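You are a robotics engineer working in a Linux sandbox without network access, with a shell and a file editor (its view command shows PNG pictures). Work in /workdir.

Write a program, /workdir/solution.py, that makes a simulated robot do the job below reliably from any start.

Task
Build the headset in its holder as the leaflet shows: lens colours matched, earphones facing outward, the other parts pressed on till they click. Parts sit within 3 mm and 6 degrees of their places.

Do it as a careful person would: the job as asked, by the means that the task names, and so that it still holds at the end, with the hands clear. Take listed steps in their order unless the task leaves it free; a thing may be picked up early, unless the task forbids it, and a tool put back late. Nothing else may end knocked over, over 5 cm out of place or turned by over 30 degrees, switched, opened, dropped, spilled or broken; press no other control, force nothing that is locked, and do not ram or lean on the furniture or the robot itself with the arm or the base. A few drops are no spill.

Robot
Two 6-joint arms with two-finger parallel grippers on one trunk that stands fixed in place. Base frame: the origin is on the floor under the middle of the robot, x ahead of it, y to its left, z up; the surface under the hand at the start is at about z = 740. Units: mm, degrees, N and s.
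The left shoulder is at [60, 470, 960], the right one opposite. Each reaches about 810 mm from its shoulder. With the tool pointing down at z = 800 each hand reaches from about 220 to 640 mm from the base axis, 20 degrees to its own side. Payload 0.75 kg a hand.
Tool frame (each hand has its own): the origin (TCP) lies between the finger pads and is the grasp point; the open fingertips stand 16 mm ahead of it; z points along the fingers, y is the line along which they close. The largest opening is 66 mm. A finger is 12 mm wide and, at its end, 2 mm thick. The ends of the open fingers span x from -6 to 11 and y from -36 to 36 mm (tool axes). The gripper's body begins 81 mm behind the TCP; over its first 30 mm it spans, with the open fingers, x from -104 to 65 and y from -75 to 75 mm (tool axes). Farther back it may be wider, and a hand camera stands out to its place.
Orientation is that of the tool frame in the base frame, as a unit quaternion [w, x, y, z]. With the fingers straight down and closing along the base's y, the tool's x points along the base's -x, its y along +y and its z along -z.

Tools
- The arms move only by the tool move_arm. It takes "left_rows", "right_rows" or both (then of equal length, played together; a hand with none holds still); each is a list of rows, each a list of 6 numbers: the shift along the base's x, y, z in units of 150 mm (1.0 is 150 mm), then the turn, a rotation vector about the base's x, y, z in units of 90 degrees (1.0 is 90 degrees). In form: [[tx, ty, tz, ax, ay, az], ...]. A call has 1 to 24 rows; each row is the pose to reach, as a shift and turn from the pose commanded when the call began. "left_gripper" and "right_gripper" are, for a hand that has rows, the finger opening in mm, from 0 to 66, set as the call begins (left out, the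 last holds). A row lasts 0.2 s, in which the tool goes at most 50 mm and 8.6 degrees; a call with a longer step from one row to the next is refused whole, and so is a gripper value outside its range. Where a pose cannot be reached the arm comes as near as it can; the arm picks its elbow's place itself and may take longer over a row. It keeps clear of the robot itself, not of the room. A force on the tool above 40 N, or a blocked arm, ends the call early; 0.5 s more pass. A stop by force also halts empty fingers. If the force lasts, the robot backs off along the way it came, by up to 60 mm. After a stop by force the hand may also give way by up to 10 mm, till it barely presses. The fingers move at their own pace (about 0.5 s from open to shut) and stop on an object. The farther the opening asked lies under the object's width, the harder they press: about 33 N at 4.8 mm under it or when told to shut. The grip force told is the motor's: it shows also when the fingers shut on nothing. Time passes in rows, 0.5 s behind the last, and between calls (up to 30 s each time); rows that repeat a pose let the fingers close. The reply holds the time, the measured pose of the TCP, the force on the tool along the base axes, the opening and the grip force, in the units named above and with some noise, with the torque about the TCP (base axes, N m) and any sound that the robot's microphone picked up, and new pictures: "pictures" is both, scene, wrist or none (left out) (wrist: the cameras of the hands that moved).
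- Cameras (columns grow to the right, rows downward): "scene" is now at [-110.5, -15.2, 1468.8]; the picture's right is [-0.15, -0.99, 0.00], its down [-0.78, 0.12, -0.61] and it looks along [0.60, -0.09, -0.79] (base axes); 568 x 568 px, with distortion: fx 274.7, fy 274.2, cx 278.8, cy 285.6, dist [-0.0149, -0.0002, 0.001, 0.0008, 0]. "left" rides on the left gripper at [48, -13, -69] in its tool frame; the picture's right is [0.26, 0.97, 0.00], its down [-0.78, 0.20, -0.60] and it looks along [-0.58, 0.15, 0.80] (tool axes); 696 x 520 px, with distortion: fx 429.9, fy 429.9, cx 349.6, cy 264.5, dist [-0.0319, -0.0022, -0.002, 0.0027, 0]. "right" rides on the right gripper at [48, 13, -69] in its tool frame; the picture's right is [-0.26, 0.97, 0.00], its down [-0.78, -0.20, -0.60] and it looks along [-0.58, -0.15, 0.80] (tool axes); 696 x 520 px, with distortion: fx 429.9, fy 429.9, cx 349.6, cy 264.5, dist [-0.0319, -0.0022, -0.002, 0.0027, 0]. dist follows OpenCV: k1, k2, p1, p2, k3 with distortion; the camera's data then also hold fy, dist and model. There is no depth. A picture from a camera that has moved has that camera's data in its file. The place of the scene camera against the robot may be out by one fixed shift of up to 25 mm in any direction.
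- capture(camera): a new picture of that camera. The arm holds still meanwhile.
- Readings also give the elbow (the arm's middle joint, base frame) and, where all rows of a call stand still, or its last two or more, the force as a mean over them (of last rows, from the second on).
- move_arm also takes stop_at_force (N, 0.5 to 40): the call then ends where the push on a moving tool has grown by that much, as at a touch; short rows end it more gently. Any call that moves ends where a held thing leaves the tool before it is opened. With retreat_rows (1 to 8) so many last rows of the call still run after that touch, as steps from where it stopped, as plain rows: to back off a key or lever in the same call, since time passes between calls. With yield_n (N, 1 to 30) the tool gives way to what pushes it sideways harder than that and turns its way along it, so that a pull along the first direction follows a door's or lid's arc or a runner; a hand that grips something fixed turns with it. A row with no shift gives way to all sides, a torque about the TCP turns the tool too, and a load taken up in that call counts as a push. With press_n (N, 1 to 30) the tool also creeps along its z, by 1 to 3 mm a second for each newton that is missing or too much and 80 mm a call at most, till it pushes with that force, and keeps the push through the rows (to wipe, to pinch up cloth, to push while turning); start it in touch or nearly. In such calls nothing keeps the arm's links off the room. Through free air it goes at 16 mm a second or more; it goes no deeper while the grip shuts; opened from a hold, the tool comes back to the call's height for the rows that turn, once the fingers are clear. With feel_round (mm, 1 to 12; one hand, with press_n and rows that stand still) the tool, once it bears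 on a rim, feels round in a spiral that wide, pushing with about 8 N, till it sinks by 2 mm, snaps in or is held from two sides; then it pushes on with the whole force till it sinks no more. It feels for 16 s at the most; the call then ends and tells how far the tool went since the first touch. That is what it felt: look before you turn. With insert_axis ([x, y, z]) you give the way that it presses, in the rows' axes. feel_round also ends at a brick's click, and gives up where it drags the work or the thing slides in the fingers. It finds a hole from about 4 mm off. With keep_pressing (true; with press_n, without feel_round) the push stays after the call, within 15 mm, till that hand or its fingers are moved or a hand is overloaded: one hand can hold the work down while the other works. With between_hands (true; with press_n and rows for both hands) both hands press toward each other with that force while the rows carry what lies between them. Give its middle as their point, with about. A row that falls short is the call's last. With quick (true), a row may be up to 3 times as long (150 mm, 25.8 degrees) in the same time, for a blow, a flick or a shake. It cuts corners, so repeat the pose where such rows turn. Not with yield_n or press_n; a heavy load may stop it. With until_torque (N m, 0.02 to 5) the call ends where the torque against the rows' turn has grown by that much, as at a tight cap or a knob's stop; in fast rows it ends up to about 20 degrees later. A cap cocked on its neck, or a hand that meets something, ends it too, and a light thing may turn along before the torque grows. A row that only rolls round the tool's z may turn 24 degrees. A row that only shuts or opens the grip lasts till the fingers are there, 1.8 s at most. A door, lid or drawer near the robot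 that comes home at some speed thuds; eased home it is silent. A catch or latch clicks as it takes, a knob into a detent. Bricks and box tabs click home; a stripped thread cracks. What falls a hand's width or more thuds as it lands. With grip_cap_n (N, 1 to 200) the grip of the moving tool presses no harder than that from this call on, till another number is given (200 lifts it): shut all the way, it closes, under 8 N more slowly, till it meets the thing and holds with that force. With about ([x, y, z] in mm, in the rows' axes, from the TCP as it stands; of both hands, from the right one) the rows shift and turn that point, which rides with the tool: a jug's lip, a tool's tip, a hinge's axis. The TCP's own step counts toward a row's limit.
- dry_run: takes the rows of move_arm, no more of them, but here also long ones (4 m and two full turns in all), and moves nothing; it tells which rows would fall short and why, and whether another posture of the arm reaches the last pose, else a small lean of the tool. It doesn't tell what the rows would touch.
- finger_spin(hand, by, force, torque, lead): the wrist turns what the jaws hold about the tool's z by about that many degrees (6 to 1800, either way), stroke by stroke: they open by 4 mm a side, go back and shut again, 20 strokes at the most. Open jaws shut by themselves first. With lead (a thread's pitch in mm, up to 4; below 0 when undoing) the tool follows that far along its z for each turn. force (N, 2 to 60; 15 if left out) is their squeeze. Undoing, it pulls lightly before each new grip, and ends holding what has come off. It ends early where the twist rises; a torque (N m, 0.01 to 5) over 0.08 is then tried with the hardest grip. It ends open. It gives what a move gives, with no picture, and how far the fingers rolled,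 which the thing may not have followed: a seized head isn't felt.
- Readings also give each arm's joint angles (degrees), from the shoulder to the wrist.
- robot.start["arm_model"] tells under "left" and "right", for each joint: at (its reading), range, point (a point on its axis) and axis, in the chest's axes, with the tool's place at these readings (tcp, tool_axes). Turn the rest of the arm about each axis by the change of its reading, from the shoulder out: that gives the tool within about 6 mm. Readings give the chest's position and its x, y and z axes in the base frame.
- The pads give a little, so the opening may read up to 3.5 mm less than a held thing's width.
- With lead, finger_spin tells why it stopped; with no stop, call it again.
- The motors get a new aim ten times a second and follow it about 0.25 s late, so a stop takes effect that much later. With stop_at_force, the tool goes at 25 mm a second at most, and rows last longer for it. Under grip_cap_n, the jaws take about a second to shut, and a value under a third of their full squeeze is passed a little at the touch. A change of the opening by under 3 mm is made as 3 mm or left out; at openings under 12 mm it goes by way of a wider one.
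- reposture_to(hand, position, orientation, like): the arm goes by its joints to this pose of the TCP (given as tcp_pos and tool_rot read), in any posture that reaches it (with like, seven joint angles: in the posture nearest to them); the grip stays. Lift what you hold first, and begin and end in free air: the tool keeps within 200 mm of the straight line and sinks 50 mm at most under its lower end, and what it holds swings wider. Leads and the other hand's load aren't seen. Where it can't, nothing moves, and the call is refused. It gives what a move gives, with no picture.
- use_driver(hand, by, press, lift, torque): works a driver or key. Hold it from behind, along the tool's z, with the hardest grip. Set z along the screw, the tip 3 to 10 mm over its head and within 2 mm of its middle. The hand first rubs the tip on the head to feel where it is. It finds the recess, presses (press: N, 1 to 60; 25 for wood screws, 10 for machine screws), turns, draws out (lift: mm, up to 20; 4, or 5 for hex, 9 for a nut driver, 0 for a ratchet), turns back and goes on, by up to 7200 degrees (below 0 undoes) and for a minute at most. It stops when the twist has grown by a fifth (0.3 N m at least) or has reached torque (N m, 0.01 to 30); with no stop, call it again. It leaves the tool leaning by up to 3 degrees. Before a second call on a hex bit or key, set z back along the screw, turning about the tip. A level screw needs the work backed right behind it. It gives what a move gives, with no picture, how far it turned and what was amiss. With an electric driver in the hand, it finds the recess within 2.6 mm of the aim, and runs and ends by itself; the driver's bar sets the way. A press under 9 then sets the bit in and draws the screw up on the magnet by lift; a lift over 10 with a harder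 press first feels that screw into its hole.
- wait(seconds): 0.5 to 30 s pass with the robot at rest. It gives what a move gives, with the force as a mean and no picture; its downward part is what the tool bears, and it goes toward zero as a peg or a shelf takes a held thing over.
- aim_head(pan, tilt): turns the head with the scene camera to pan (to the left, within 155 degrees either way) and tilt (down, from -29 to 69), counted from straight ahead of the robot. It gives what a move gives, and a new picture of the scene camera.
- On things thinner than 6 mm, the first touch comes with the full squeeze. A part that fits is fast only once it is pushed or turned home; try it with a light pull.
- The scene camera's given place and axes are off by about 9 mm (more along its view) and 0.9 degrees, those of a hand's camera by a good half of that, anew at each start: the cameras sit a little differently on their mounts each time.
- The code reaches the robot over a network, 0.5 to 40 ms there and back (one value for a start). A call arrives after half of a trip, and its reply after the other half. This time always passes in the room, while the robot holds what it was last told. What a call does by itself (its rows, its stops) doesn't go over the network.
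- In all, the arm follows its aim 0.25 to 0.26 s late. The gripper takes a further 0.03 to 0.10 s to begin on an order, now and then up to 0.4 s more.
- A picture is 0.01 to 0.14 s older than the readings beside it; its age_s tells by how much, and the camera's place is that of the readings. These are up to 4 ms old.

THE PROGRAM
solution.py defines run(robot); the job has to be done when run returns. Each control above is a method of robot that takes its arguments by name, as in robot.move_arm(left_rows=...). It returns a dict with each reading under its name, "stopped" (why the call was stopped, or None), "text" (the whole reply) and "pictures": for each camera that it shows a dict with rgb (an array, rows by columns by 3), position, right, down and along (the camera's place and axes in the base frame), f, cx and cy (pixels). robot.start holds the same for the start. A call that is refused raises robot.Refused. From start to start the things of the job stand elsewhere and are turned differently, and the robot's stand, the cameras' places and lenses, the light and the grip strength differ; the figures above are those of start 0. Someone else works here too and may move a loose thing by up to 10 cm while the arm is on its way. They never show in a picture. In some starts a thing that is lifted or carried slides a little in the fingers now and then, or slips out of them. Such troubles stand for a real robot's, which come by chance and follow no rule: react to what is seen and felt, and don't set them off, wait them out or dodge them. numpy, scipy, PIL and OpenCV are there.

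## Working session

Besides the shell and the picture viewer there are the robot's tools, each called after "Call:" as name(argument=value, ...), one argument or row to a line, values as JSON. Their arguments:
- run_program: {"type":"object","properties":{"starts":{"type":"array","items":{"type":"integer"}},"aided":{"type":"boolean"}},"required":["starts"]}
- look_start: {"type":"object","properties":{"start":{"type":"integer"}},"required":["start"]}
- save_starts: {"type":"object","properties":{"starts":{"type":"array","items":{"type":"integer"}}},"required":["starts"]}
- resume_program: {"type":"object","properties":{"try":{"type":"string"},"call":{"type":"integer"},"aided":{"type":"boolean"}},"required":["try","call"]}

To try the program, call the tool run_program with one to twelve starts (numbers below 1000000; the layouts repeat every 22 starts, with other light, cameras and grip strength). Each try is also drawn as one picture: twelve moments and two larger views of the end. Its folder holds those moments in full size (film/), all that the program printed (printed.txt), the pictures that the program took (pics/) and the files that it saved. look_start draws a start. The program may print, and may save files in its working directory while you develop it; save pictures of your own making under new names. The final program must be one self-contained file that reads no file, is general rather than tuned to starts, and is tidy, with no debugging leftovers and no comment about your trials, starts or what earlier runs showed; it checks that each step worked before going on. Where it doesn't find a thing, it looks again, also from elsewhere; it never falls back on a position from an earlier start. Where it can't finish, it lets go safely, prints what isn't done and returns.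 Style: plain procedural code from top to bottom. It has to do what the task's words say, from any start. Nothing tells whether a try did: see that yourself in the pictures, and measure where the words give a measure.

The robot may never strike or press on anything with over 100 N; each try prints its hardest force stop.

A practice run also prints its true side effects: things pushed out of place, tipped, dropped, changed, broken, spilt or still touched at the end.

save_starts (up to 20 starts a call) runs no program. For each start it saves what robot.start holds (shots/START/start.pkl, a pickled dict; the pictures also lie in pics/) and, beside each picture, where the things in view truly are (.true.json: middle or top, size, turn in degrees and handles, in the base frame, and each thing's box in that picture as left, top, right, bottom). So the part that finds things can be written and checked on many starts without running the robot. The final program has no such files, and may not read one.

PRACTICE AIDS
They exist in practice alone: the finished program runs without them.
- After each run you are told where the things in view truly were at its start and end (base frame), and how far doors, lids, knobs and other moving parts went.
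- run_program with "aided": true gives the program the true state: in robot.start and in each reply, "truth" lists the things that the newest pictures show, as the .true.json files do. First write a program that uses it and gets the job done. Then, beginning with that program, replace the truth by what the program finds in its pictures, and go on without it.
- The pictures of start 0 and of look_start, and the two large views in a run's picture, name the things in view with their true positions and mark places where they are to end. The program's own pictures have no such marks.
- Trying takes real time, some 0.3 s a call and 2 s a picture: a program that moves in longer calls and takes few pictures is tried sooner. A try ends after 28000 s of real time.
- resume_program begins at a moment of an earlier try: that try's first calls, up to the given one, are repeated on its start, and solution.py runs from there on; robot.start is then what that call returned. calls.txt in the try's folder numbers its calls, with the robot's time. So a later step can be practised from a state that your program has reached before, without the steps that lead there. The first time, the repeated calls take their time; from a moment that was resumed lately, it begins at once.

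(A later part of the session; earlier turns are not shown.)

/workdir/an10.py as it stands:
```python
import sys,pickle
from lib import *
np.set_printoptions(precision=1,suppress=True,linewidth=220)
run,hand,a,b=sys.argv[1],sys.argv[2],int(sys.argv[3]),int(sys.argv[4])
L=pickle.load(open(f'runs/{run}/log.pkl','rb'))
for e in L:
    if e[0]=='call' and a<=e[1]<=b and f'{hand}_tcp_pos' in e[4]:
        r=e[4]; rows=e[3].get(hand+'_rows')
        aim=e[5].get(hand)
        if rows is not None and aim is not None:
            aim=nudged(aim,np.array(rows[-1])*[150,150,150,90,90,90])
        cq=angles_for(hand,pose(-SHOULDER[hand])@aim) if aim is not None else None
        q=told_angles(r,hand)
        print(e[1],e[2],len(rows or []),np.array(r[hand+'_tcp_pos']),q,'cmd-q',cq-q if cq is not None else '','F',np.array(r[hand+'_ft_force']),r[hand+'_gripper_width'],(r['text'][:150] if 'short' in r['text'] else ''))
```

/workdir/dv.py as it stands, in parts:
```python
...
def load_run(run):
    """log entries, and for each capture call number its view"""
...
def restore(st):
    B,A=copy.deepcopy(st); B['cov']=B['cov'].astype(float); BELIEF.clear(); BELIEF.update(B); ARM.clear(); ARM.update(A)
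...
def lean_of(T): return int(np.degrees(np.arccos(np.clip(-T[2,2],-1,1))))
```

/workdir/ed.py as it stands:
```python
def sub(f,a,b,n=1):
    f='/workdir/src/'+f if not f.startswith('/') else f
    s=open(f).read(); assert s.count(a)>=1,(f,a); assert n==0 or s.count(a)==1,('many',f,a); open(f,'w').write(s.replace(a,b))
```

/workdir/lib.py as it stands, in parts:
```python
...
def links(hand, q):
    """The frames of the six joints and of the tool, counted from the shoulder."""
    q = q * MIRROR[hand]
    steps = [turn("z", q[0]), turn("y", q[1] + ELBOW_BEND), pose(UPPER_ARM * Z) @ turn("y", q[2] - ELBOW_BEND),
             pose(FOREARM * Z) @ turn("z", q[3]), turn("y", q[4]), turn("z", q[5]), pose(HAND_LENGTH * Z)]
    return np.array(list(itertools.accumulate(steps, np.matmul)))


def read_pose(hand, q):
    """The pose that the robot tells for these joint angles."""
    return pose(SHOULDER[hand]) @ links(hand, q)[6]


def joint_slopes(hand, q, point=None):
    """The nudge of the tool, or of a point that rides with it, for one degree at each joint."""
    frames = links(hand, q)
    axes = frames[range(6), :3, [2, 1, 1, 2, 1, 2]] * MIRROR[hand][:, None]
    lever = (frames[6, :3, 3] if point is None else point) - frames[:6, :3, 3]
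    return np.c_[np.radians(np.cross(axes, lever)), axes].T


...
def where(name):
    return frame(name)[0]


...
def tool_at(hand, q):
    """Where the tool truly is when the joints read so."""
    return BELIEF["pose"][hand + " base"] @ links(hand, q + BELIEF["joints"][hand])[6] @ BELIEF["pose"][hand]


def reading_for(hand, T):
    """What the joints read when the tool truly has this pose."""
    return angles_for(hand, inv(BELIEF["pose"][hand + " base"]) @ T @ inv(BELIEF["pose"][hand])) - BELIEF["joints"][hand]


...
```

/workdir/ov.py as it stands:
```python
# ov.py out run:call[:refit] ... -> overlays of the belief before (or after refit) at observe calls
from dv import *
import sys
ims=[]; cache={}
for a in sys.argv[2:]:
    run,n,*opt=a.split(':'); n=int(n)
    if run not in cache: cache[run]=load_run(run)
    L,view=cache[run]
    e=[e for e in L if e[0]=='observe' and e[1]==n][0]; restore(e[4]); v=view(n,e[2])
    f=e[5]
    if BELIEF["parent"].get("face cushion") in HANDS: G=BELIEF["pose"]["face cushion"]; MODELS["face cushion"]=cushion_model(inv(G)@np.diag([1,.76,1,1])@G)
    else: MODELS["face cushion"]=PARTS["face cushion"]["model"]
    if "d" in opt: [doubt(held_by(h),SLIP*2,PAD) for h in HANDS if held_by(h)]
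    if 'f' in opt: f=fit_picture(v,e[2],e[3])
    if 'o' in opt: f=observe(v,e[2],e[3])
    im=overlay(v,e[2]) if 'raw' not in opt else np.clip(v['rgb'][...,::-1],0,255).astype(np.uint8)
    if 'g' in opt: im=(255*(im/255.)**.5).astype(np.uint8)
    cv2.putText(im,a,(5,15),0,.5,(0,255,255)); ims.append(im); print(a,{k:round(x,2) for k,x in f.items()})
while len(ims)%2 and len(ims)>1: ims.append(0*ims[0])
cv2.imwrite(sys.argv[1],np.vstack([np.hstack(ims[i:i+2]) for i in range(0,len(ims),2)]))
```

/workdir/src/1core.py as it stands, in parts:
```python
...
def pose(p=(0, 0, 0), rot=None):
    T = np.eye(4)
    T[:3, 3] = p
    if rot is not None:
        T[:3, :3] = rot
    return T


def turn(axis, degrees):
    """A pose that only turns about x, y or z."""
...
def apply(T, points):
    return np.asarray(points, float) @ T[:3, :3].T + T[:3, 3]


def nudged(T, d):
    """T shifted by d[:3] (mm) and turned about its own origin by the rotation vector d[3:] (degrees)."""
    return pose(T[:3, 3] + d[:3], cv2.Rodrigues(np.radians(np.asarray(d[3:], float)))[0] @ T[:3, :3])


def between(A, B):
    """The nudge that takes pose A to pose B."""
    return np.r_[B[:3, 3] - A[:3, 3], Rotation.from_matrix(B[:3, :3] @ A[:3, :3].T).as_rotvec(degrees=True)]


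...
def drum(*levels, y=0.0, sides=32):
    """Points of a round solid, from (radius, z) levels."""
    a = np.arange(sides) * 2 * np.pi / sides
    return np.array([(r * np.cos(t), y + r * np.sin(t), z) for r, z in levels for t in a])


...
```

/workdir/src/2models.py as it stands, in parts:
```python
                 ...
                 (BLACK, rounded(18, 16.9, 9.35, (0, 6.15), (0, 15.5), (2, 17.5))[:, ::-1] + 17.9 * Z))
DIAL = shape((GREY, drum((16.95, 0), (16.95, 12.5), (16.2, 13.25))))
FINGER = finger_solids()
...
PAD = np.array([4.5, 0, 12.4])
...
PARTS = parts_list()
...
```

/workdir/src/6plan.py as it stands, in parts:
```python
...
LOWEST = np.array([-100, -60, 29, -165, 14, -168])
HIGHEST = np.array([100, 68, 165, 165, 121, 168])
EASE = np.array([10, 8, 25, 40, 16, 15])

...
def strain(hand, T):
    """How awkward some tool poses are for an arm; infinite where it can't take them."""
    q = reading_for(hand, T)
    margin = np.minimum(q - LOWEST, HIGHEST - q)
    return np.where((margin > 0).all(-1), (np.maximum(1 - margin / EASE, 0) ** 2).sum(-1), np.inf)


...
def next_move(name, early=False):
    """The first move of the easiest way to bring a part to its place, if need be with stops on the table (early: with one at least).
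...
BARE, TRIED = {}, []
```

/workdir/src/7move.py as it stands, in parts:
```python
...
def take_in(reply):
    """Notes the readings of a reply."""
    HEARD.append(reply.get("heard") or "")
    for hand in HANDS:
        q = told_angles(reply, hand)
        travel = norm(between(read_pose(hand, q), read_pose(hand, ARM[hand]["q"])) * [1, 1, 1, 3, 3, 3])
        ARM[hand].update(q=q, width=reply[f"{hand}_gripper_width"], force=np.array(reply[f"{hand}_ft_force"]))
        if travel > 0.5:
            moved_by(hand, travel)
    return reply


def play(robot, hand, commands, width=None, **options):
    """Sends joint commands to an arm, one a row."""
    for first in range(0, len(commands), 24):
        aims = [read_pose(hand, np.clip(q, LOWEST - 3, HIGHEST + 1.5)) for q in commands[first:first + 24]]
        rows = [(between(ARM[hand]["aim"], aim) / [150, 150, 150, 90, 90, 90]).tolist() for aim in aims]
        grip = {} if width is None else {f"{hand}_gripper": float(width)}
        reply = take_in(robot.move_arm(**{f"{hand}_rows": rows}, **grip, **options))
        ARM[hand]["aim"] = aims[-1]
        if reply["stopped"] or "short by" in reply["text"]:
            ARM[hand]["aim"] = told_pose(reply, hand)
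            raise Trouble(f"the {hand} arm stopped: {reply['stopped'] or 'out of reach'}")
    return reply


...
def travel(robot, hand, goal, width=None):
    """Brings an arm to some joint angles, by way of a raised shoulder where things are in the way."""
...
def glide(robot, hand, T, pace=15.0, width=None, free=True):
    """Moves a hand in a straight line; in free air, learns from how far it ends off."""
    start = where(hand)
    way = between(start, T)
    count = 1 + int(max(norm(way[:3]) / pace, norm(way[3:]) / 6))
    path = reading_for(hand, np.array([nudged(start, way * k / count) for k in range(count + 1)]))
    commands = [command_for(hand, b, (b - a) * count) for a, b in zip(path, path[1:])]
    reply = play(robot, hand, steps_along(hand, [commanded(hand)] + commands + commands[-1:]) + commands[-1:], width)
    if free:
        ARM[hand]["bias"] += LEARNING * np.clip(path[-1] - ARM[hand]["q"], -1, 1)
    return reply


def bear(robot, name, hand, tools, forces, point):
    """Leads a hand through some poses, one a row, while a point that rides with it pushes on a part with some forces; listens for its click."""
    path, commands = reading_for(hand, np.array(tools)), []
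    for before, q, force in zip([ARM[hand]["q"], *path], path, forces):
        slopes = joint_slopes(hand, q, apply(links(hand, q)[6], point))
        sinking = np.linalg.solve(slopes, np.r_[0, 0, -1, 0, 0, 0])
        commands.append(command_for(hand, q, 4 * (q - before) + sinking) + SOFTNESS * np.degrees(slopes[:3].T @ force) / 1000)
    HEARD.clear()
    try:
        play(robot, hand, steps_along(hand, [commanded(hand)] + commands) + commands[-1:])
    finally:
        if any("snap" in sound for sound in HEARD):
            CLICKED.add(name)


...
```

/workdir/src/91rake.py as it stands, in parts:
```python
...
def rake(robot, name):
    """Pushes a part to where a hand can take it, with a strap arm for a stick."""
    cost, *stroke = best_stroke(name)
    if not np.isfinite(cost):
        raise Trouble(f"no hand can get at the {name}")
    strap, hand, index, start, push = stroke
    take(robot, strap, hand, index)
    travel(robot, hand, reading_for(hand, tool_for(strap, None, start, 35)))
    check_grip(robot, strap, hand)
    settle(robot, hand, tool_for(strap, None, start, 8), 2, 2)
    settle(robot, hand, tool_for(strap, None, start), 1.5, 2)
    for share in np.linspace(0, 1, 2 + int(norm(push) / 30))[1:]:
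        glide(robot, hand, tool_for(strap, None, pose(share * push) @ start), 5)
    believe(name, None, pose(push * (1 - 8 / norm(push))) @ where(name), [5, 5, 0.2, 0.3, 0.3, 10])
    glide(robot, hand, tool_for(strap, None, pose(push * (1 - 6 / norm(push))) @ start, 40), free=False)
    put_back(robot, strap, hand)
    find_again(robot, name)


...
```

View /workdir/v/a.png

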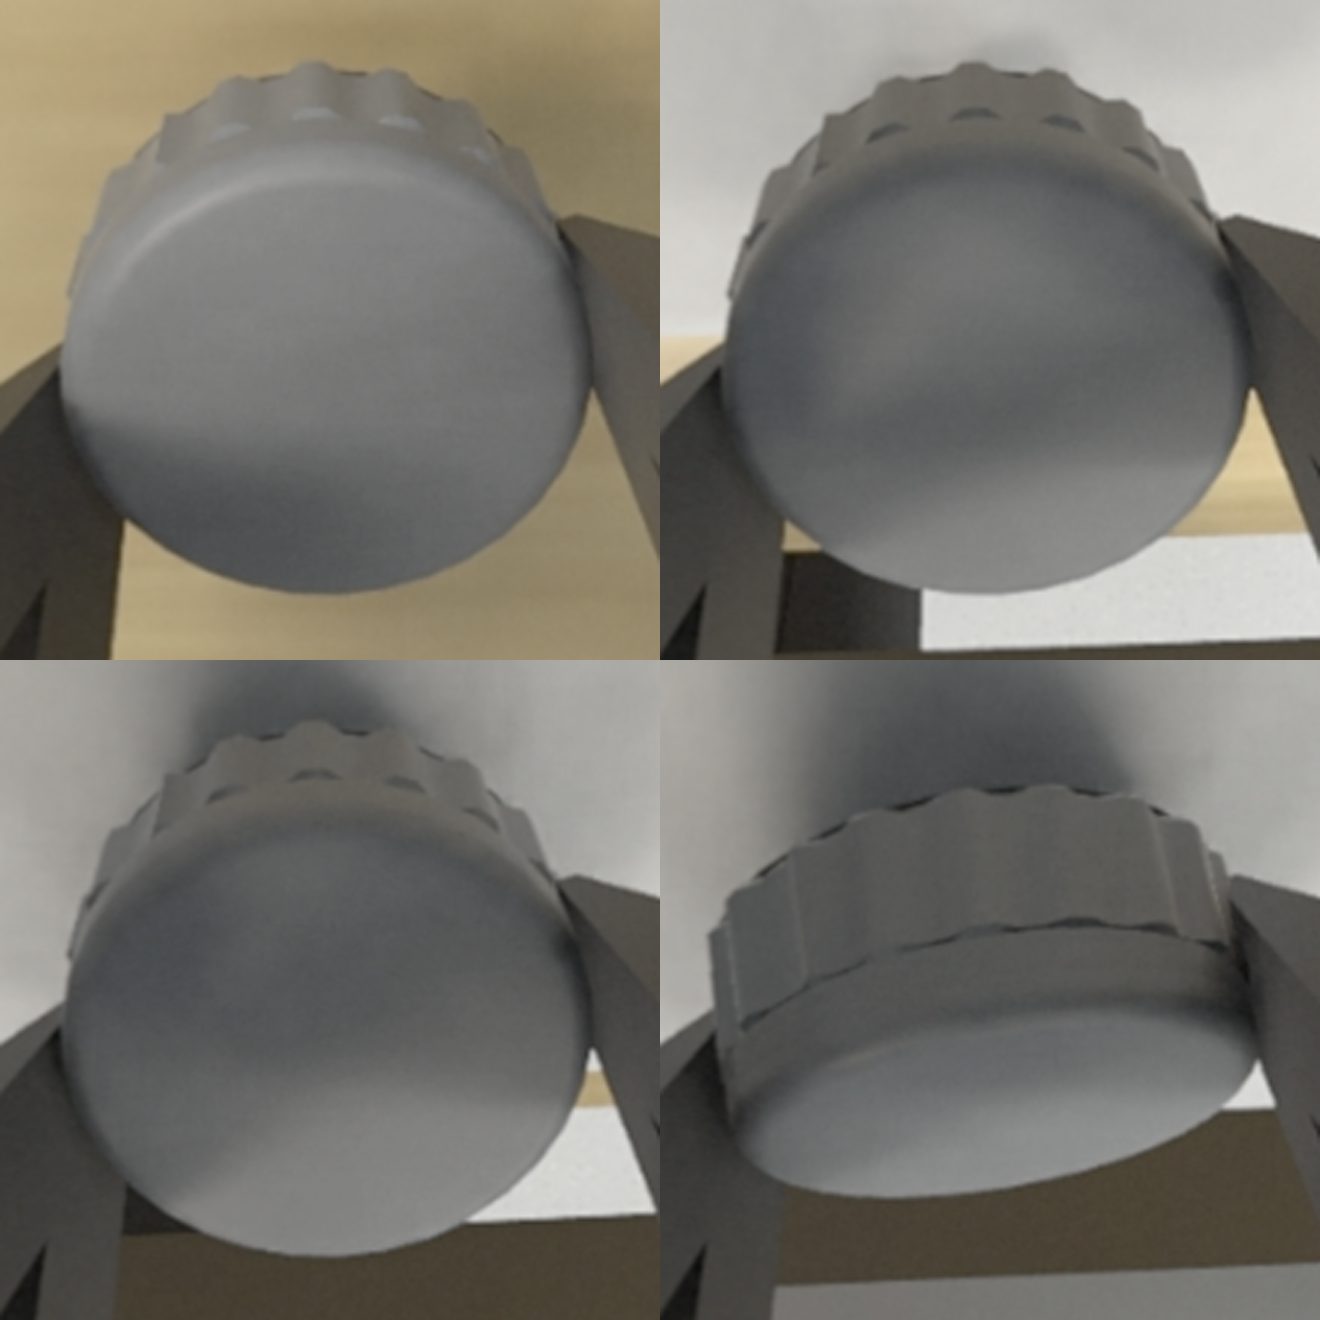

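```bash
cd /workdir && python3 - <<'E'
from ed import sub
sub('2models.py','drum((16.95, 0), (16.95, 12.5), (16.2, 13.25))','drum((16.95, 0), (16.95, 11.75), (16.75, 12.5), (16.2, 13.05), (15.45, 13.25))')
sub('6plan.py','''EASE = np.array([10, 8, 25, 40, 16, 15])''','''EASE, AT_LIMIT = np.array([10, 8, 42, 40, 18, 15]), np.array([1, 1, 2.5, 1, 1.5, 1])''')
sub('6plan.py','''(np.maximum(1 - margin / EASE, 0) ** 2).sum(-1), np.inf)''','''np.maximum(1 - margin / EASE, 0) ** 2 @ AT_LIMIT, np.inf)


def nearest_reading(hand, T):
    """Joint angles for a tool pose; beyond the arm's limits, the fingertips keep their place and the tool leans."""
    q, weights = reading_for(hand, T), np.array([1, 1, 1, 0.3, 0.3, 0.3])
    free = (LOWEST - 2 < q) & (q < HIGHEST)
    for _ in range(0 if free.all() else 8):
        q = np.clip(q, LOWEST - 2, HIGHEST)
        slopes = joint_slopes(hand, q, apply(links(hand, q)[6], PAD))[:, free] * weights[:, None]
        q[free] += np.clip(np.linalg.lstsq(slopes, between(tool_at(hand, q) @ pose(PAD), T @ pose(PAD)) * weights, rcond=0.01)[0], -8, 8)
    return np.clip(q, LOWEST - 2, HIGHEST)''')
sub('7move.py','read_pose(hand, np.clip(q, LOWEST - 3, HIGHEST + 1.5))','read_pose(hand, q)')
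sub('7move.py','path = reading_for(hand, np.array([nudged(start, way * k / count) for k in range(count + 1)]))','path = [nearest_reading(hand, nudged(start, way * k / count)) for k in range(count + 1)]')
sub('7move.py','path, commands = reading_for(hand, np.array(tools)), []','path, commands = [nearest_reading(hand, tool) for tool in tools], []')
for f in ('7move.py','81take.py','90fit.py','91rake.py'): sub(f,'travel(robot, hand, reading_for(','travel(robot, hand, nearest_reading(',0)
E
echo "015_start0 016_start0" > RUNS; python3 build.py dbg.py; grep -n "^42[5-7] " runs/016_start0/calls.txt; python3 - <<'E'
from dv import *
L,view=load_run('016_start0')
e=[e for e in L if e[0]=='mark' and 'dial' in e[2]][0]; restore(e[3]); BARE.update(e[4])
r=next_move('strap dial'); print(r[:4]); T=where('body')@r[4]@PARTS['strap dial']['grasps'][r[2]]; print(lean_of(T),reading_for(r[1],T))
T=pose([444,-115,1060])@turn('y',180)@turn('z',170); q=nearest_reading('right',T); print(reading_for('right',T),q,between(T@pose(PAD),tool_at('right',q)@pose(PAD)))
E
```

```text
425:425 667.9 s move_arm
426:426 667.9 s capture
427:427 674.0 s move_arm
(np.float64(1.0002235955459748), 'right', np.int64(1237), 'body')
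7 [  43.58   27.44   62.83   -1.34   81.92 -151.84]
[  41.63   42.21   24.41    2.35  112.17 -148.66] [  41.63   40.84   27.      2.34  110.43 -148.65] [-0.01 -0.01 -0.01  0.35 -0.38 -0.01]
```

Call:
resume_program(
  try="016_start0",
  call=426,
  aided=true,
)

```text
start 0: the program ran to its end; ended at 718 s after 32 calls; force stops 0; side effects: none; picture: runs/017_start0/film.png
truly, at the start (base frame, mm): earphone middle [572.0, -159.0, 758.0], turned 63.0 degrees; earphone middle [314.0, -343.0, 758.0], turned 162.0 degrees; nose guard middle [361.0, -223.0, 747.0], turned 111.0 degrees; blue lens barrel middle [518.0, 152.0, 753.0], turned 31.0 degrees; orange lens barrel middle [330.0, -45.0, 753.0], turned 179.0 degrees; blue lens ring middle [381.0, 231.0, 745.0], turned -108.0 degrees; orange lens ring middle [238.0, -53.0, 745.0], turned -36.0 degrees; face cushion middle [372.0, 78.0, 759.0], turned -161.0 degrees; strap arm middle [367.0, -293.0, 808.0], turned 0.0 degrees; strap arm middle [427.0, -293.0, 808.0], turned 0.0 degrees; head band middle [545.0, -463.0, 761.0], turned -12.0 degrees; strap dial middle [523.0, -277.0, 747.0], turned -167.0 degrees; headset body middle [447.0, -115.0, 777.0], turned -90.0 degrees; leaflet middle [757.0, -48.0, 873.0], turned -97.0 degrees
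truly, at the end (base frame, mm): earphone middle [446.0, -23.0, 856.0], turned 90.0 degrees; earphone middle [447.0, -209.0, 856.0], turned -91.0 degrees; nose guard middle [413.0, -116.0, 800.0], turned 91.0 degrees; blue lens barrel middle [450.0, -84.0, 801.0], turned 77.0 degrees; orange lens barrel middle [449.0, -148.0, 801.0], turned 179.0 degrees; blue lens ring middle [449.0, -84.0, 814.0], turned 177.0 degrees; orange lens ring middle [449.0, -148.0, 814.0], turned -36.0 degrees; face cushion middle [447.0, -116.0, 807.0], turned -90.0 degrees; strap arm middle [447.0, -29.0, 852.0], turned -90.0 degrees; strap arm middle [446.0, -203.0, 852.0], turned 89.0 degrees; head band middle [447.0, -116.0, 943.0], turned 90.0 degrees; strap dial middle [446.0, -116.0, 985.0], turned -62.0 degrees; short divider middle [507.0, -680.0, 766.0], turned -90.0 degrees; short divider middle [547.0, -680.0, 766.0], turned -90.0 degrees; long divider middle [587.0, -680.0, 766.0], turned -90.0 degrees
```

```bash
cd /workdir && grep -v " obs " runs/017_start0/notes.txt | cut -c1-150
```

```text
[0 668] resumed 016_start0 90 build strap dial 0.33
[0 668] MARK build strap dial
[0 668] PLAN strap dial 1.0 right 1237 body [  0.   0. 238.] 
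[0 668] TAKE strap dial right 1237 lean 6
[13 685]  grip 0.71 32.5 [ 518. -275.  783.] <523,-276,784 y-166 t0 f777> <447,-115,777 y-90 t0 f748>
[13 685] INSERT strap dial right lean 7 [  44.   28.   62.   -2.   82. -152.]
[15 691]  grip 0.69 32.5 [-1.2  0.3 29.5 -0.  -1.1  0.5] <446,-116,1014 y-61 t2 f1006> <447,-115,777 y-90 t0 f748>
[15 691]  catch [0.7 0.7]
[19 696]   bear r 5 [2. 1. 6.] [-1.5 -1.3  8.3  7.7 -8.2 -0.1] <444,-118,992 y-62 t11 f982> <447,-115,777 y-90 t0 f748>
[20 698]   bear r 5 [-8. -6.  3.] [-0.6  0.2  8.1  7.4 -7.9  0.2] <445,-117,992 y-62 t11 f982> <447,-115,777 y-90 t0 f748>
[21 700]   bear r 5 [-6. -5. -3.] [ 0.4  0.8  2.3 -0.2  0.5  0.2] <447,-115,987 y-62 t1 f979> <447,-115,777 y-90 t0 f748>
[22 700]  grip 0.62 32.5 [ 0.2  0.8  2.6  0.3 -0.   0.4] <447,-115,987 y-62 t1 f979> <447,-115,777 y-90 t0 f748>
[23 702]   bear r 7 [-5. -7.  5.] [-0.1  0.3  2.2  0.  -0.1 -0.2] <446,-116,986 y-62 t1 f979> <447,-116,777 y-90 t0 f748>
[24 704]   bear r 12 [-5. -5. 10.] [-0.5 -0.   1.9  0.  -0.2  0. ] <446,-116,986 y-62 t1 f979> <447,-116,777 y-90 t0 f748>
[25 706]   ! move_arm snap 
[25 706]   bear r 18 [-4. -4. 14.] [-0.3  0.3  0.8  0.   0.1 -0.1] <446,-116,985 y-62 t0 f978> <447,-116,777 y-90 t0 f748>
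[26 708]   bear r 3 [-5. -6. -2.] [-0.4  0.3  1.1 -0.1 -0.1 -0.1] <446,-116,985 y-62 t0 f978> <447,-116,777 y-90 t0 f748>
[27 708]  grip 0.64 32.5 [0.5 1.  1.3 0.2 0.  0.2] <446,-116,985 y-62 t0 f978> <447,-116,777 y-90 t0 f748>
[29 712]  let go [-0.3  0.4 -0.9 -0.3  0.5  0.2] <446,-116,985 y-62 t0 f978> <447,-116,777 y-90 t0 f748>
[32 718] END 10
```

Call:
run_program(
  starts=[1,2,4,6],
  aided=true,
)

```text
start 1: the program ran to its end; ended at 804 s after 507 calls; force stops 0; side effects: none; picture: runs/018_start1/film.png
truly, at the start (base frame, mm): earphone middle [364.0, -168.0, 758.0], turned 169.0 degrees; earphone middle [342.0, 148.0, 758.0], turned 103.0 degrees; nose guard middle [649.0, 144.0, 747.0], turned 149.0 degrees; blue lens barrel middle [368.0, 400.0, 753.0], turned -13.0 degrees; orange lens barrel middle [348.0, 210.0, 753.0], turned 101.0 degrees; blue lens ring middle [698.0, 312.0, 745.0], turned 62.0 degrees; orange lens ring middle [414.0, 70.0, 745.0], turned -116.0 degrees; face cushion middle [505.0, 315.0, 759.0], turned 23.0 degrees; strap arm middle [467.0, -93.0, 808.0], turned 0.0 degrees; strap arm middle [527.0, -93.0, 808.0], turned 0.0 degrees; head band middle [608.0, -265.0, 761.0], turned -107.0 degrees; strap dial middle [380.0, -72.0, 747.0], turned 125.0 degrees; headset body middle [547.0, 85.0, 777.0], turned -90.0 degrees
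truly, at the end (base frame, mm): earphone middle [546.0, -6.0, 856.0], turned -90.0 degrees; earphone middle [546.0, 179.0, 856.0], turned 91.0 degrees; nose guard middle [512.0, 86.0, 800.0], turned -89.0 degrees; blue lens barrel middle [549.0, 118.0, 801.0], turned 48.0 degrees; orange lens barrel middle [549.0, 54.0, 801.0], turned -18.0 degrees; blue lens ring middle [549.0, 118.0, 814.0], turned 63.0 degrees; orange lens ring middle [549.0, 54.0, 814.0], turned -160.0 degrees; face cushion middle [546.0, 86.0, 807.0], turned -90.0 degrees; strap arm middle [546.0, 173.0, 852.0], turned 91.0 degrees; strap arm middle [546.0, -1.0, 852.0], turned -90.0 degrees; head band middle [546.0, 86.0, 943.0], turned 90.0 degrees; strap dial middle [546.0, 86.0, 985.0], turned 139.0 degrees; short divider middle [607.0, -480.0, 766.0], turned -90.0 degrees; short divider middle [647.0, -480.0, 766.0], turned -90.0 degrees

start 2: the program ran to its end; ended at 822 s after 518 calls; force stops 0; side effects: none; picture: runs/018_start2/film.png
truly, at the start (base frame, mm): earphone middle [448.0, -373.0, 758.0], turned 10.0 degrees; earphone middle [337.0, -417.0, 758.0], turned -110.0 degrees; nose guard middle [394.0, -74.0, 747.0], turned -19.0 degrees; blue lens barrel middle [364.0, -5.0, 753.0], turned -45.0 degrees; orange lens barrel middle [290.0, 25.0, 753.0], turned -110.0 degrees; blue lens ring middle [381.0, -135.0, 745.0], turned -68.0 degrees; orange lens ring middle [293.0, -44.0, 745.0], turned -86.0 degrees; face cushion middle [595.0, 156.0, 759.0], turned 32.0 degrees; strap arm middle [417.0, -293.0, 808.0], turned 0.0 degrees; strap arm middle [477.0, -293.0, 808.0], turned 0.0 degrees; head band middle [534.0, -424.0, 761.0], turned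 98.0 degrees; strap dial middle [311.0, -270.0, 747.0], turned 61.0 degrees; headset body middle [497.0, -115.0, 777.0], turned -90.0 degrees; leaflet middle [765.0, -249.0, 873.0], turned -74.0 degrees
truly, at the end (base frame, mm): earphone middle [496.0, -208.0, 856.0], turned -90.0 degrees; earphone middle [496.0, -23.0, 856.0], turned 90.0 degrees; nose guard middle [462.0, -116.0, 800.0], turned 90.0 degrees; blue lens barrel middle [499.0, -84.0, 801.0], turned -59.0 degrees; orange lens barrel middle [499.0, -148.0, 801.0], turned -139.0 degrees; blue lens ring middle [499.0, -84.0, 814.0], turned 112.0 degrees; orange lens ring middle [499.0, -148.0, 814.0], turned 76.0 degrees; face cushion middle [496.0, -116.0, 807.0], turned -90.0 degrees; strap arm middle [496.0, -203.0, 852.0], turned 90.0 degrees; head band middle [496.0, -116.0, 943.0], turned 90.0 degrees; strap dial middle [496.0, -116.0, 985.0], turned -71.0 degrees; short divider middle [557.0, -680.0, 766.0], turned -90.0 degrees

start 4: the program ran to its end; ended at 915 s after 589 calls; force stops 0; side effects: none; picture: runs/018_start4/film.png
truly, at the start (base frame, mm): earphone middle [459.0, -203.0, 758.0], turned -137.0 degrees; earphone middle [479.0, 60.0, 758.0], turned 92.0 degrees; nose guard middle [575.0, -241.0, 747.0], turned 4.0 degrees; blue lens barrel middle [500.0, 329.0, 753.0], turned 164.0 degrees; orange lens barrel middle [406.0, 184.0, 753.0], turned 154.0 degrees; blue lens ring middle [396.0, -156.0, 745.0], turned 179.0 degrees; orange lens ring middle [398.0, 107.0, 745.0], turned -27.0 degrees; face cushion middle [624.0, 271.0, 759.0], turned -114.0 degrees; strap arm middle [517.0, -143.0, 808.0], turned 0.0 degrees; strap arm middle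 [577.0, -143.0, 808.0], turned 0.0 degrees; head band middle [740.0, -205.0, 761.0], turned 124.0 degrees; strap dial middle [622.0, -100.0, 747.0], turned 129.0 degrees; headset body middle [597.0, 35.0, 777.0], turned -90.0 degrees
truly, at the end (base frame, mm): earphone middle [598.0, 127.0, 856.0], turned 90.0 degrees; earphone middle [598.0, -58.0, 856.0], turned -90.0 degrees; nose guard middle [564.0, 35.0, 801.0], turned 90.0 degrees; blue lens barrel middle [601.0, 67.0, 801.0], turned -122.0 degrees; orange lens barrel middle [601.0, 3.0, 801.0], turned 36.0 degrees; blue lens ring middle [601.0, 67.0, 814.0], turned -120.0 degrees; orange lens ring middle [601.0, 3.0, 814.0], turned 4.0 degrees; face cushion middle [598.0, 35.0, 807.0], turned -90.0 degrees; strap arm middle [598.0, 122.0, 852.0], turned -90.0 degrees; strap arm middle [598.0, -52.0, 852.0], turned -90.0 degrees; head band middle [598.0, 35.0, 943.0], turned 90.0 degrees; strap dial middle [598.0, 35.0, 985.0], turned -156.0 degrees; short divider middle [657.0, -530.0, 766.0], turned -90.0 degrees

start 6: the program ran to its end; ended at 666 s after 431 calls; force stops 0; side effects: none; picture: runs/018_start6/film.png
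truly, at the start (base frame, mm): earphone middle [396.0, -14.0, 758.0], turned 17.0 degrees; earphone middle [378.0, -83.0, 758.0], turned -7.0 degrees; nose guard middle [438.0, 194.0, 747.0], turned -6.0 degrees; blue lens barrel middle [435.0, 361.0, 753.0], turned 45.0 degrees; orange lens barrel middle [352.0, 289.0, 753.0], turned -88.0 degrees; blue lens ring middle [413.0, 83.0, 745.0], turned -162.0 degrees; orange lens ring middle [374.0, 201.0, 745.0], turned 158.0 degrees; face cushion middle [570.0, 281.0, 759.0], turned -60.0 degrees; strap arm middle [467.0, -143.0, 808.0], turned 0.0 degrees; strap arm middle [527.0, -143.0, 808.0], turned 0.0 degrees; head band middle [577.0, -282.0, 761.0], turned 37.0 degrees; strap dial middle [628.0, -113.0, 747.0], turned -55.0 degrees; headset body middle [547.0, 35.0, 777.0], turned -90.0 degrees
truly, at the end (base frame, mm): earphone middle [548.0, -57.0, 856.0], turned -90.0 degrees; earphone middle [548.0, 128.0, 856.0], turned 90.0 degrees; nose guard middle [514.0, 35.0, 800.0], turned -91.0 degrees; blue lens barrel middle [551.0, 67.0, 801.0], turned 75.0 degrees; orange lens barrel middle [551.0, 3.0, 802.0], turned 127.0 degrees; blue lens ring middle [551.0, 67.0, 814.0], turned 137.0 degrees; orange lens ring middle [551.0, 4.0, 814.0], turned 72.0 degrees; face cushion middle [548.0, 35.0, 807.0], turned -90.0 degrees; strap arm middle [548.0, 122.0, 852.0], turned 90.0 degrees; strap arm middle [548.0, -52.0, 852.0], turned -90.0 degrees; head band middle [548.0, 35.0, 943.0], turned 90.0 degrees; strap dial middle [548.0, 35.0, 985.0], turned -67.0 degrees; short divider middle [607.0, -530.0, 766.0], turned -90.0 degrees; short divider middle [647.0, -530.0, 766.0], turned -90.0 degrees
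```

```bash
cd /workdir && cp -r src src_v2 && cat > summ.py <<'E'
import sys,re,glob
for f in sorted(glob.glob(f'runs/{sys.argv[1]}*/notes.txt')):
    print('==',f.split('/')[1]); out=[]; 
    for l in open(f):
        m=re.match(r'\[(\d+) (\d+)\] (.*)',l)
        if not m: print(l.rstrip()[:160]); continue
        n,t,s=m.groups(); s=s.strip()
        if s.startswith('obs'): continue
        if s.startswith('MARK'): out.append('\n['+n+'] '+s[5:].replace('build ','')+':')
        elif s.startswith('PLAN'): w=s.split(); k=[i for i,x in enumerate(w) if x in('left','right')][-1]; out.append(f"P{w[k-1]}{w[k][0]}{'' if w[k+2]=='body' else '>table'}{'(early '+' '.join(w[1:k-1])+')' if 'early' in s else ''}")
        elif s.startswith('TAKE'): out.append('T'+s.split()[-1])
        elif s.startswith('INSERT'): out.append('I'+s.split('lean')[1].split()[0])
        elif s.startswith('catch'): out.append('c')
        elif s.startswith('grip'): out.append('g'+s.split()[1][1:])
        elif s.startswith('bear'): out.append(s.split()[2]) if int(s.split()[2])>9 else 0
        elif s.startswith('!'): out.append('!'+s.split(None,2)[2][:70])
        elif s.startswith('let go'): pass
        else: out.append(f'{{{n} {s[:110]}}}')
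    print(' '.join(out))
E
python3 summ.py 018
```

```text
== 018_start1
{41 missing []} 
[41] surveyed: {41 STROKE nose guard (np.float64(9.652827796884964), 'left strap arm', 'left', np.int64(283)) (array([ 0., 81.,  } T52 g.76 g.58 {61 PUT BACK left strap arm} I51 g.77 c g.75 g.78 {78 FIND nose guard [653. 211. 747.] <643,214,747 y-179 t90 f740> <547,85,777 y-90 t0 f748>} {80 found [648. 210. 747.] <643,214,747 y-179 t90 f740> <547,85,777 y-90 t0 f748> tilt 89} 
[80] nose guard: P13.45l>table T14 g.57 g.71 P7.36l>table T45 g.6 g.68 P2.41l T14 g.68 I15 g.47 c g.54 12 !snap 18 g.56 
[141] blue lens barrel: P1.37l T14 g.68 I14 g.64 c g.69 12 18 24 !snap 30 g.7 
[170] orange lens barrel: P2.47l T22 g.73 I21 g.7 c g.64 12 18 24 !snap 30 g.62 
[201] blue lens ring: P3.33l T30 g.7 I29 g.78 c g.81 12 !snap 18 g.8 
[229] orange lens ring: P3.25l T29 g.62 I28 g.7 c g.73 12 18 24 !snap 30 g.71 
[260] face cushion: P2.81l T22 g.6 I22 g.42 c g.52 g.52 {287 POKE face cushion} 10 !snap 10 
[303] left strap arm: P3.72l T45 g.74 I44 g.76 c g.68 12 !snap 18 g.64 
[333] right strap arm: P3.7r T44 g.72 I44 g.71 c g.62 12 18 24 !snap 30 g.61 
[366] left earphone: P1.48l T14 g.72 I14 g.73 c g.69 g.64 
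[393] right earphone: P4.13r T45 g.65 I44 g.71 c g.74 g.58 
[423] head band: P5.64r>table T23 g.56 g.51 P3.02l T6 g.58 I90 g.43 c g.51 !snap 12 g.52 
[474] strap dial: P3.37l T30 g.77 I29 g.77 c g.71 12 18 24 !snap 30 g.71 {507 END 10}
== 018_start2
{47 missing ['right earphone']} 
[47] surveyed: {47 FIND right earphone unknown <448,-373,758 y10 t0 f740> <337,-417,758 y-110 t0 f740>} {73 found [ 445. -381.  758.] <448,-373,758 y10 t0 f740> <497,-115,777 y-90 t0 f748> tilt 0} 
[73] nose guard: P6.09r>table T45 {76 TROUBLE the nose guard isn't where it was} {78 FIND nose guard [394. -82. 747.] <348,-80,747 y-13 t90 f740> <497,-115,777 y-90 t0 f748>} {80 found [347. -87. 747.] <348,-80,747 y-13 t90 f740> <497,-115,777 y-90 t0 f748> tilt 89} 
[80] nose guard: P6.09r>table T44 g.64 g.65 P0.66r T0 g.54 I3 g.55 c g.65 !snap 12 g.62 
[123] blue lens barrel: P0.87r T7 g.58 I7 g.46 c g.46 12 18 !snap 24 g.56 
[152] orange lens barrel: P0.31r T0 g.52 I1 g.54 c g.5 12 !snap 18 g.52 
[178] blue lens ring: P1.89r T7 g.78 I7 g.67 c g.75 12 18 !snap 24 g.74 
[209] orange lens ring: P1.09r T0 g.71 I1 g.6 c g.65 12 18 24 !snap 30 g.63 
[239] face cushion: P3.72l>table T15 g.67 g.63 P1.15r T7 g.7 I9 g.47 c g.49 g.52 {287 POKE face cushion} !snap 10 
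[302] left strap arm: P1.74r T29 g.68 I29 g.74 c g.72 12 18 24 30 !snap 35 g.74 
[334] right strap arm: P0.58r T0 g.74 I0 g.62 c g.7 12 !snap 18 g.71 
[363] left earphone: P1.97r T29 g.76 I29 g.67 c g.63 g.66 
[389] right earphone: P0.45r T0 g.72 I0 g.7 c g.69 g.7 
[415] head band: P3.02r T7 g.64 I90 !stopped in row 9 (right hand): the held thing left the tool; the comma {429 TROUBLE the right arm stopped: stopped in row 9 (right hand): the held thing left the tool; the commanded pose} {431 FIND head band [ 511. -357.  949.] <525,-437,761 y133 t83 f732> <498,-116,777 y-90 t0 f748>} {433 found [ 520. -447.  760.] <525,-437,761 y133 t83 f732> <498,-116,777 y-90 t0 f748> tilt 82} {433 FIND head band [ 520. -447.  760.] <525,-437,761 y133 t83 f732> <498,-116,777 y-90 t0 f748>} {435 found [ 520. -447.  760.] <525,-437,761 y133 t83 f732> <498,-116,777 y-90 t0 f748> tilt 82} 
[435] head band: P3.02r T7 g.66 I88 g.62 c g.61 12 18 !snap 24 g.63 
[468] strap dial: P1.62r T15 g.72 I16 g.73 c g.61 12 g.64 g.71 c g.64 12 18 24 !snap 30 g.69 {518 END 10}
== 018_start4
{47 missing ['orange lens barrel']} 
[47] surveyed: {47 FIND orange lens barrel unknown <406,184,753 y154 t0 f740>} {65 found [403. 185. 753.] <406,184,753 y154 t0 f740> <597,35,777 y-90 t0 f748> tilt 0} 
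[65] nose guard: P10.18r>table T37 g.72 g.71 P5.86l T37 g.64 I34 g.52 c g.55 12 18 24 !snap 30 !pop g.6 
[114] blue lens barrel: P3.14l T29 g.79 I29 g.7 c g.66 12 18 24 !snap 30 g.68 
[143] orange lens barrel: P5.02l T37 g.81 I37 g.69 c g.7 12 18 24 !snap 30 g.73 
[173] blue lens ring: P5.75l T37 g.76 I37 g.82 c g.78 12 18 24 30 !snap 35 g.8 
[206] orange lens ring: P5.35l T45 g.81 I44 g.76 c g.76 12 18 24 !snap 30 g.75 
[235] face cushion: P5.54l T30 g.48 I30 g.51 c g.47 g.47 {264 POKE face cushion} 10 !snap 10 
[280] left strap arm: P11.51r>table T90 g.66 g.47 P5.82l T32 g.82 I59 g.7 c g.51 12 18 !snap 24 g.58 
[336] right strap arm: P3.45r T45 g.74 I45 g.53 c g.56 12 !snap 18 g.61 
[366] left earphone: P4.57r>table T0 g.63 g.65 P2.54l T29 g.66 I29 g.56 c g.57 g.45 
[415] right earphone: P6.2l>table T15 g.56 g.63 P3.94r T44 {435 TROUBLE the right earphone isn't where it was} {437 FIND right earphone [409.  30. 758.] <506,32,758 y16 t0 f740> <598,34,777 y-90 t0 f748>} {440 found [503.  35. 758.] <506,32,758 y16 t0 f740> <598,34,777 y-90 t0 f748> tilt 0} 
[440] right earphone: P7.13l>table T22 g.62 g.64 P3.94r T44 g.63 I45 g.64 c g.6 g.5 
[484] head band: P8.58r>table T37 g.55 g.43 {503 FIND head band [411.  91. 760.] <417,84,761 y-165 t83 f732> <598,34,777 y-90 t0 f748>} {506 found [414.  86. 760.] <417,84,761 y-165 t83 f732> <598,34,777 y-90 t0 f748> tilt 82} P3.03l T7 g.43 I90 g.59 c g.58 12 18 !snap 24 g.55 
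[539] strap dial: P9.06r>table T37 g.59 g.74 P5.16l T44 g.76 I44 g.59 c g.28 12 18 24 !snap 30 g.34 {589 END 10}
== 018_start6
{41 missing []} 
[41] surveyed: 
[41] nose guard: P8.1l>table T37 g.72 g.51 P3.2l T22 g.66 I26 g.57 c g.63 12 !snap 18 g.69 
[85] blue lens barrel: P1.83l T22 g.73 I21 g.67 c g.69 12 18 !snap 24 g.68 
[115] orange lens barrel: P3.02l T29 g.79 I29 g.66 c g.63 12 18 24 !snap 30 g.66 
[146] blue lens ring: P2.78l T22 g.67 I21 g.77 c g.72 12 18 24 30 !snap 35 g.78 
[178] orange lens ring: P3.81l T29 g.65 I30 g.76 c g.76 12 18 24 !snap 30 g.76 
[208] face cushion: P2.95l T22 g.55 I22 g.45 c g.45 g.43 {232 POKE face cushion} !snap 10 
[249] left strap arm: P6.09l T60 g.59 I60 g.48 c g.57 12 !snap 18 g.55 
[279] right strap arm: P2.16r T29 g.72 I29 g.67 c g.59 12 18 !snap 24 g.61 
[313] left earphone: P2.18l T30 g.68 I31 g.6 c g.48 g.46 
[342] right earphone: P2.87r T37 g.66 I37 g.65 c g.61 g.48 
[371] head band: P3.12r T17 g.57 I90 g.57 c g.57 12 18 !snap 24 g.56 
[400] strap dial: P5.79r T52 g.71 I52 g.67 c g.44 12 18 24 !snap 30 g.44 {431 END 10}
```

View /workdir/runs/018_start1/film.png

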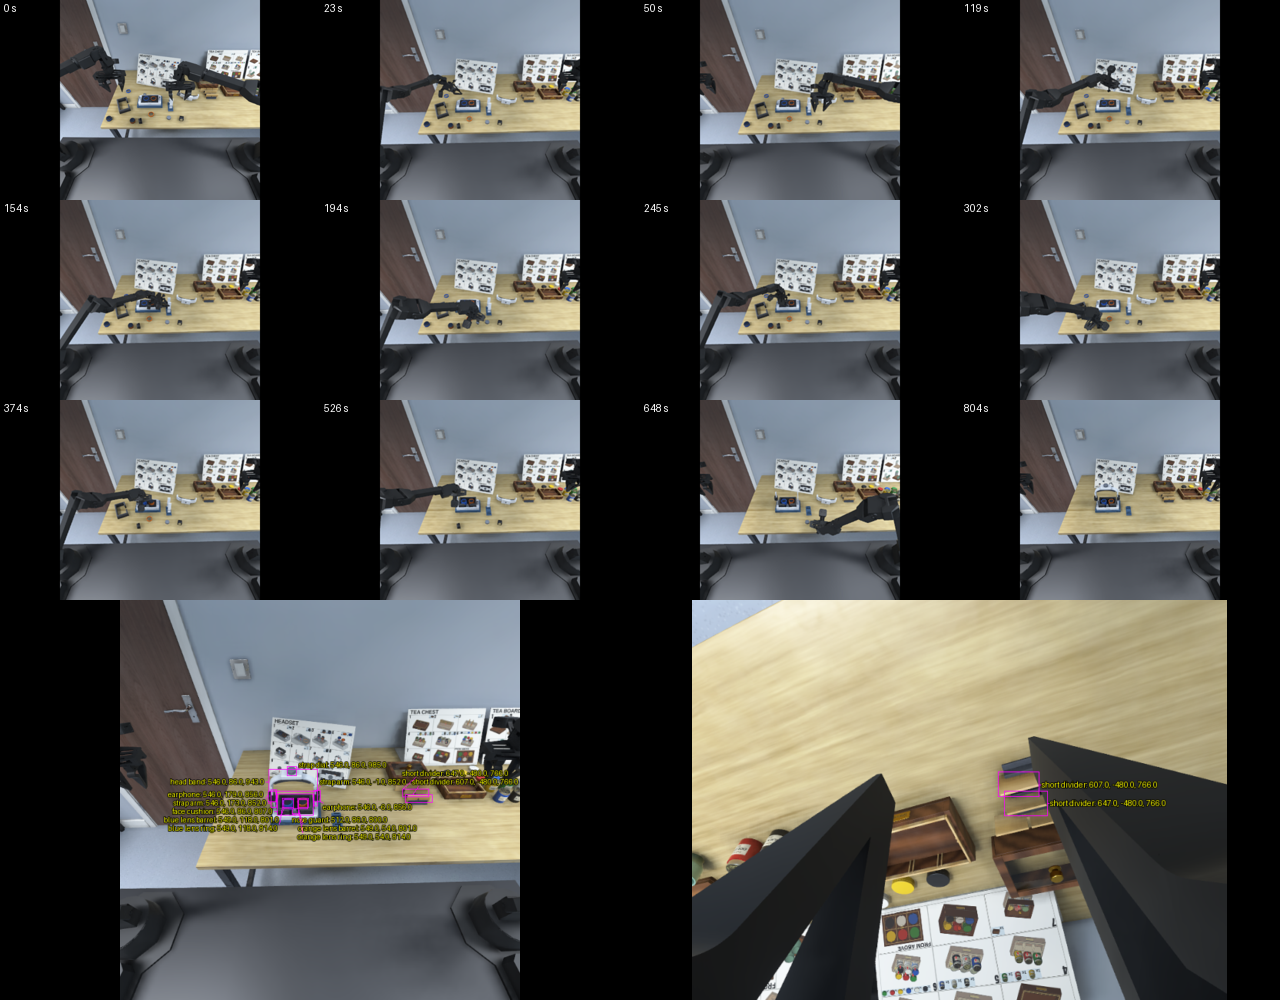

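```bash
cd /workdir && grep -v " obs " runs/018_start4/notes.txt | sed -n '14,34p' | cut -c1-150; python3 an10.py 018_start4 left 104 114; grep -h "  ! " runs/*/notes.txt | sed 's/^\[[0-9 .]*\] *//' | cut -c1-50 | sort | uniq -c | sort -rn | head -20
```

```text
[94 159] INSERT nose guard left lean 34 [ 31.  66.  34.  34.  65. 113.]
[96 161]  grip 0.52 13.0 [ 1.5 -0.5 36.6 -0.4  0.5  0.2] <565,34,835 y89 t3 f823> <597,35,777 y-90 t0 f748>
[96 161]  catch [-1.  1.]
[101 167]   bear l 6 [-1.  1.  7.] [ 2.7 -2.7  7.8 -6.3 -6.7 -0.1] <565,33,806 y89 t6 f793> <597,35,777 y-90 t0 f748>
[102 169]   bear l 6 [ 9. -8. -1.] [-1.1  1.5  3.6 -6.  -6.3 -0. ] <561,37,802 y89 t6 f789> <596,36,777 y-90 t0 f748>
[103 171]   bear l 6 [-5.  0.  2.] [-1.1  1.6  3.4  0.5 -0.4  0.3] <562,36,802 y90 t3 f789> <596,36,777 y-90 t0 f748>
[104 171]  grip 0.55 13.0 [0.1 0.9 5.  1.8 0.2 0.1] <562,36,802 y90 t3 f789> <596,36,777 y-90 t0 f748>
[105 173]   bear l 7 [-7.  4.  7.] [ 0.1  0.7  4.6  0.  -0.1  0.3] <562,36,801 y90 t1 f789> <596,36,777 y-90 t0 f748>
[106 175]   bear l 12 [-1. -0. 10.] [ 0.4  0.7  4.4  0.5 -0.5  0.1] <562,36,801 y90 t2 f789> <596,36,777 y-90 t0 f748>
[107 177]   bear l 18 [ 6. -6. 17.] [ 1.1  0.6  4.   0.5 -0.7 -0.2] <562,36,801 y90 t2 f789> <597,36,777 y-90 t0 f748>
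[108 179]   bear l 24 [-5.  1. 21.] [ 0.9  0.9  3.2  0.8 -0.9 -0.3] <562,36,800 y90 t1 f788> <596,36,777 y-90 t0 f748>
[109 181]   ! move_arm snap 
[109 181]   bear l 30 [ 4. -6. 24.] [ 0.9  1.1  2.9  0.9 -0.9 -0.4] <562,36,800 y89 t0 f788> <596,36,777 y-90 t0 f748>
[110 183]   ! move_arm pop 
[110 183]   bear l 3 [-2.  1.  4.] [ 0.   1.1  4.5  0.3 -0.3 -0. ] <562,36,801 y90 t0 f789> <596,36,777 y-90 t0 f748>
[111 183]  grip 0.6 13.0 [ 0.2  2.6  9.9  0.3  1.8 -1.5] <562,36,801 y90 t0 f789> <596,36,777 y-90 t0 f748>
[113 186]  let go [-0.6  4.   7.6  0.4  2.3 -1.6] <562,36,801 y90 t0 f789> <596,36,777 y-90 t0 f748>
[114 186] MARK build blue lens barrel
[114 186] PLAN blue lens barrel 3.14 left 880 body [ 3. 32. 48.] 
[114 186] TAKE blue lens barrel left 880 lean 29
[123 196]  grip 0.79 40.3 [494. 332. 790.] <497,329,790 y163 t1 f777> <596,36,777 y-90 t0 f748>
105 move_arm 7 [563.3  45.9 811.4] [ 31.4  62.4  42.   36.   58.6 109.5] cmd-q [-0.4  0.5 -0.8 -0.7  0.7 -0.2] F [-6.6  4.2  7.2] 13.0 
106 move_arm 7 [563.6  45.6 811.3] [ 31.5  62.6  41.6  35.3  58.7 109.7] cmd-q [-0.6  1.  -0.1 -0.7  0.7 -0.3] F [-1.  -0.1 10.4] 13.0 
107 move_arm 7 [564.2  45.5 811. ] [ 31.5  62.8  41.1  35.2  58.9 109.6] cmd-q [-0.6  1.5  0.8 -1.4  0.7 -0.2] F [ 6.1 -6.1 16.8] 13.0 
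108 move_arm 7 [563.9  45.8 810.2] [ 31.6  62.8  41.2  34.9  58.9 109.6] cmd-q [-0.6  2.4  1.2 -1.9  0.9 -0.2] F [-4.7  1.1 21. ] 13.3 
109 move_arm 7 [563.9  46.  809.9] [ 31.6  62.8  41.2  34.8  58.9 109.5] cmd-q [-0.6  3.2  1.7 -2.6  1.  -0.2] F [ 3.9 -5.6 24.2] 13.0 
110 move_arm 8 [563.3  46.1 811.4] [ 31.4  62.6  41.6  35.7  58.9 109.5] cmd-q [-0.4 -0.2 -0.8  0.2  0.3 -0.1] F [-2.2  0.7  3.9] 13.0 
112 move_arm 1 [562.7  47.4 809.1] [ 31.2  62.8  41.5  35.9  59.4 109.4] cmd-q [-0.3 -0.5 -0.6  0.  -0.2 -0. ] F [-10.4   5.8   3.8] 22.9 
113 move_arm 5 [566.5  83.  853.4] [ 27.9  54.7  49.   36.4  61.9 107.1] cmd-q [ 0.1 -2.5  0.2  0.  -0.3 -0.1] F [12.4 -6.8 -2.6] 23.2 
     42 ! move_arm snap 
      1 ! move_arm pop 
      1 ! move_arm  stopped in row 9 (right hand): the hel
      1 ! move_arm  stopped in row 4 (right hand): the for
```

```bash
cd /workdir && grep " obs " runs/018_start4/notes.txt | awk -F'[][ ]' '$2>=90 && $2<=114' | cut -c1-220; OMP_NUM_THREADS=1 python3 ov.py v/a.png 018_start4:94:o:g 018_start4:96:o:g 018_start4:104:o:g 018_start4:111:o:g >/dev/null
```

```text
[94 159] obs left camera {'nose guard': 0.64}
[96 161] obs left camera {'body': 0.8, 'nose guard': 0.52, 'holder': 0.85}
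[96 161] obs left camera {'body': 0.8, 'nose guard': 0.54, 'holder': 0.85}
[98 163] obs left camera {'body': 0.73, 'nose guard': 0.62, 'holder': 0.85}
[104 171] obs left camera {'body': 0.68, 'nose guard': 0.55, 'holder': 0.61, 'right earphone': 0.82}
[111 183] obs left camera {'body': 0.7, 'nose guard': 0.52, 'holder': 0.71, 'right earphone': 0.85}
[111 183] obs left camera {'body': 0.7, 'nose guard': 0.6, 'holder': 0.71, 'right earphone': 0.85}
[114 186] obs left camera {'body': 0.77, 'right earphone': 0.78, 'holder': 0.76, 'nose guard': 0.67, 'orange lens ri': 0.83}
```

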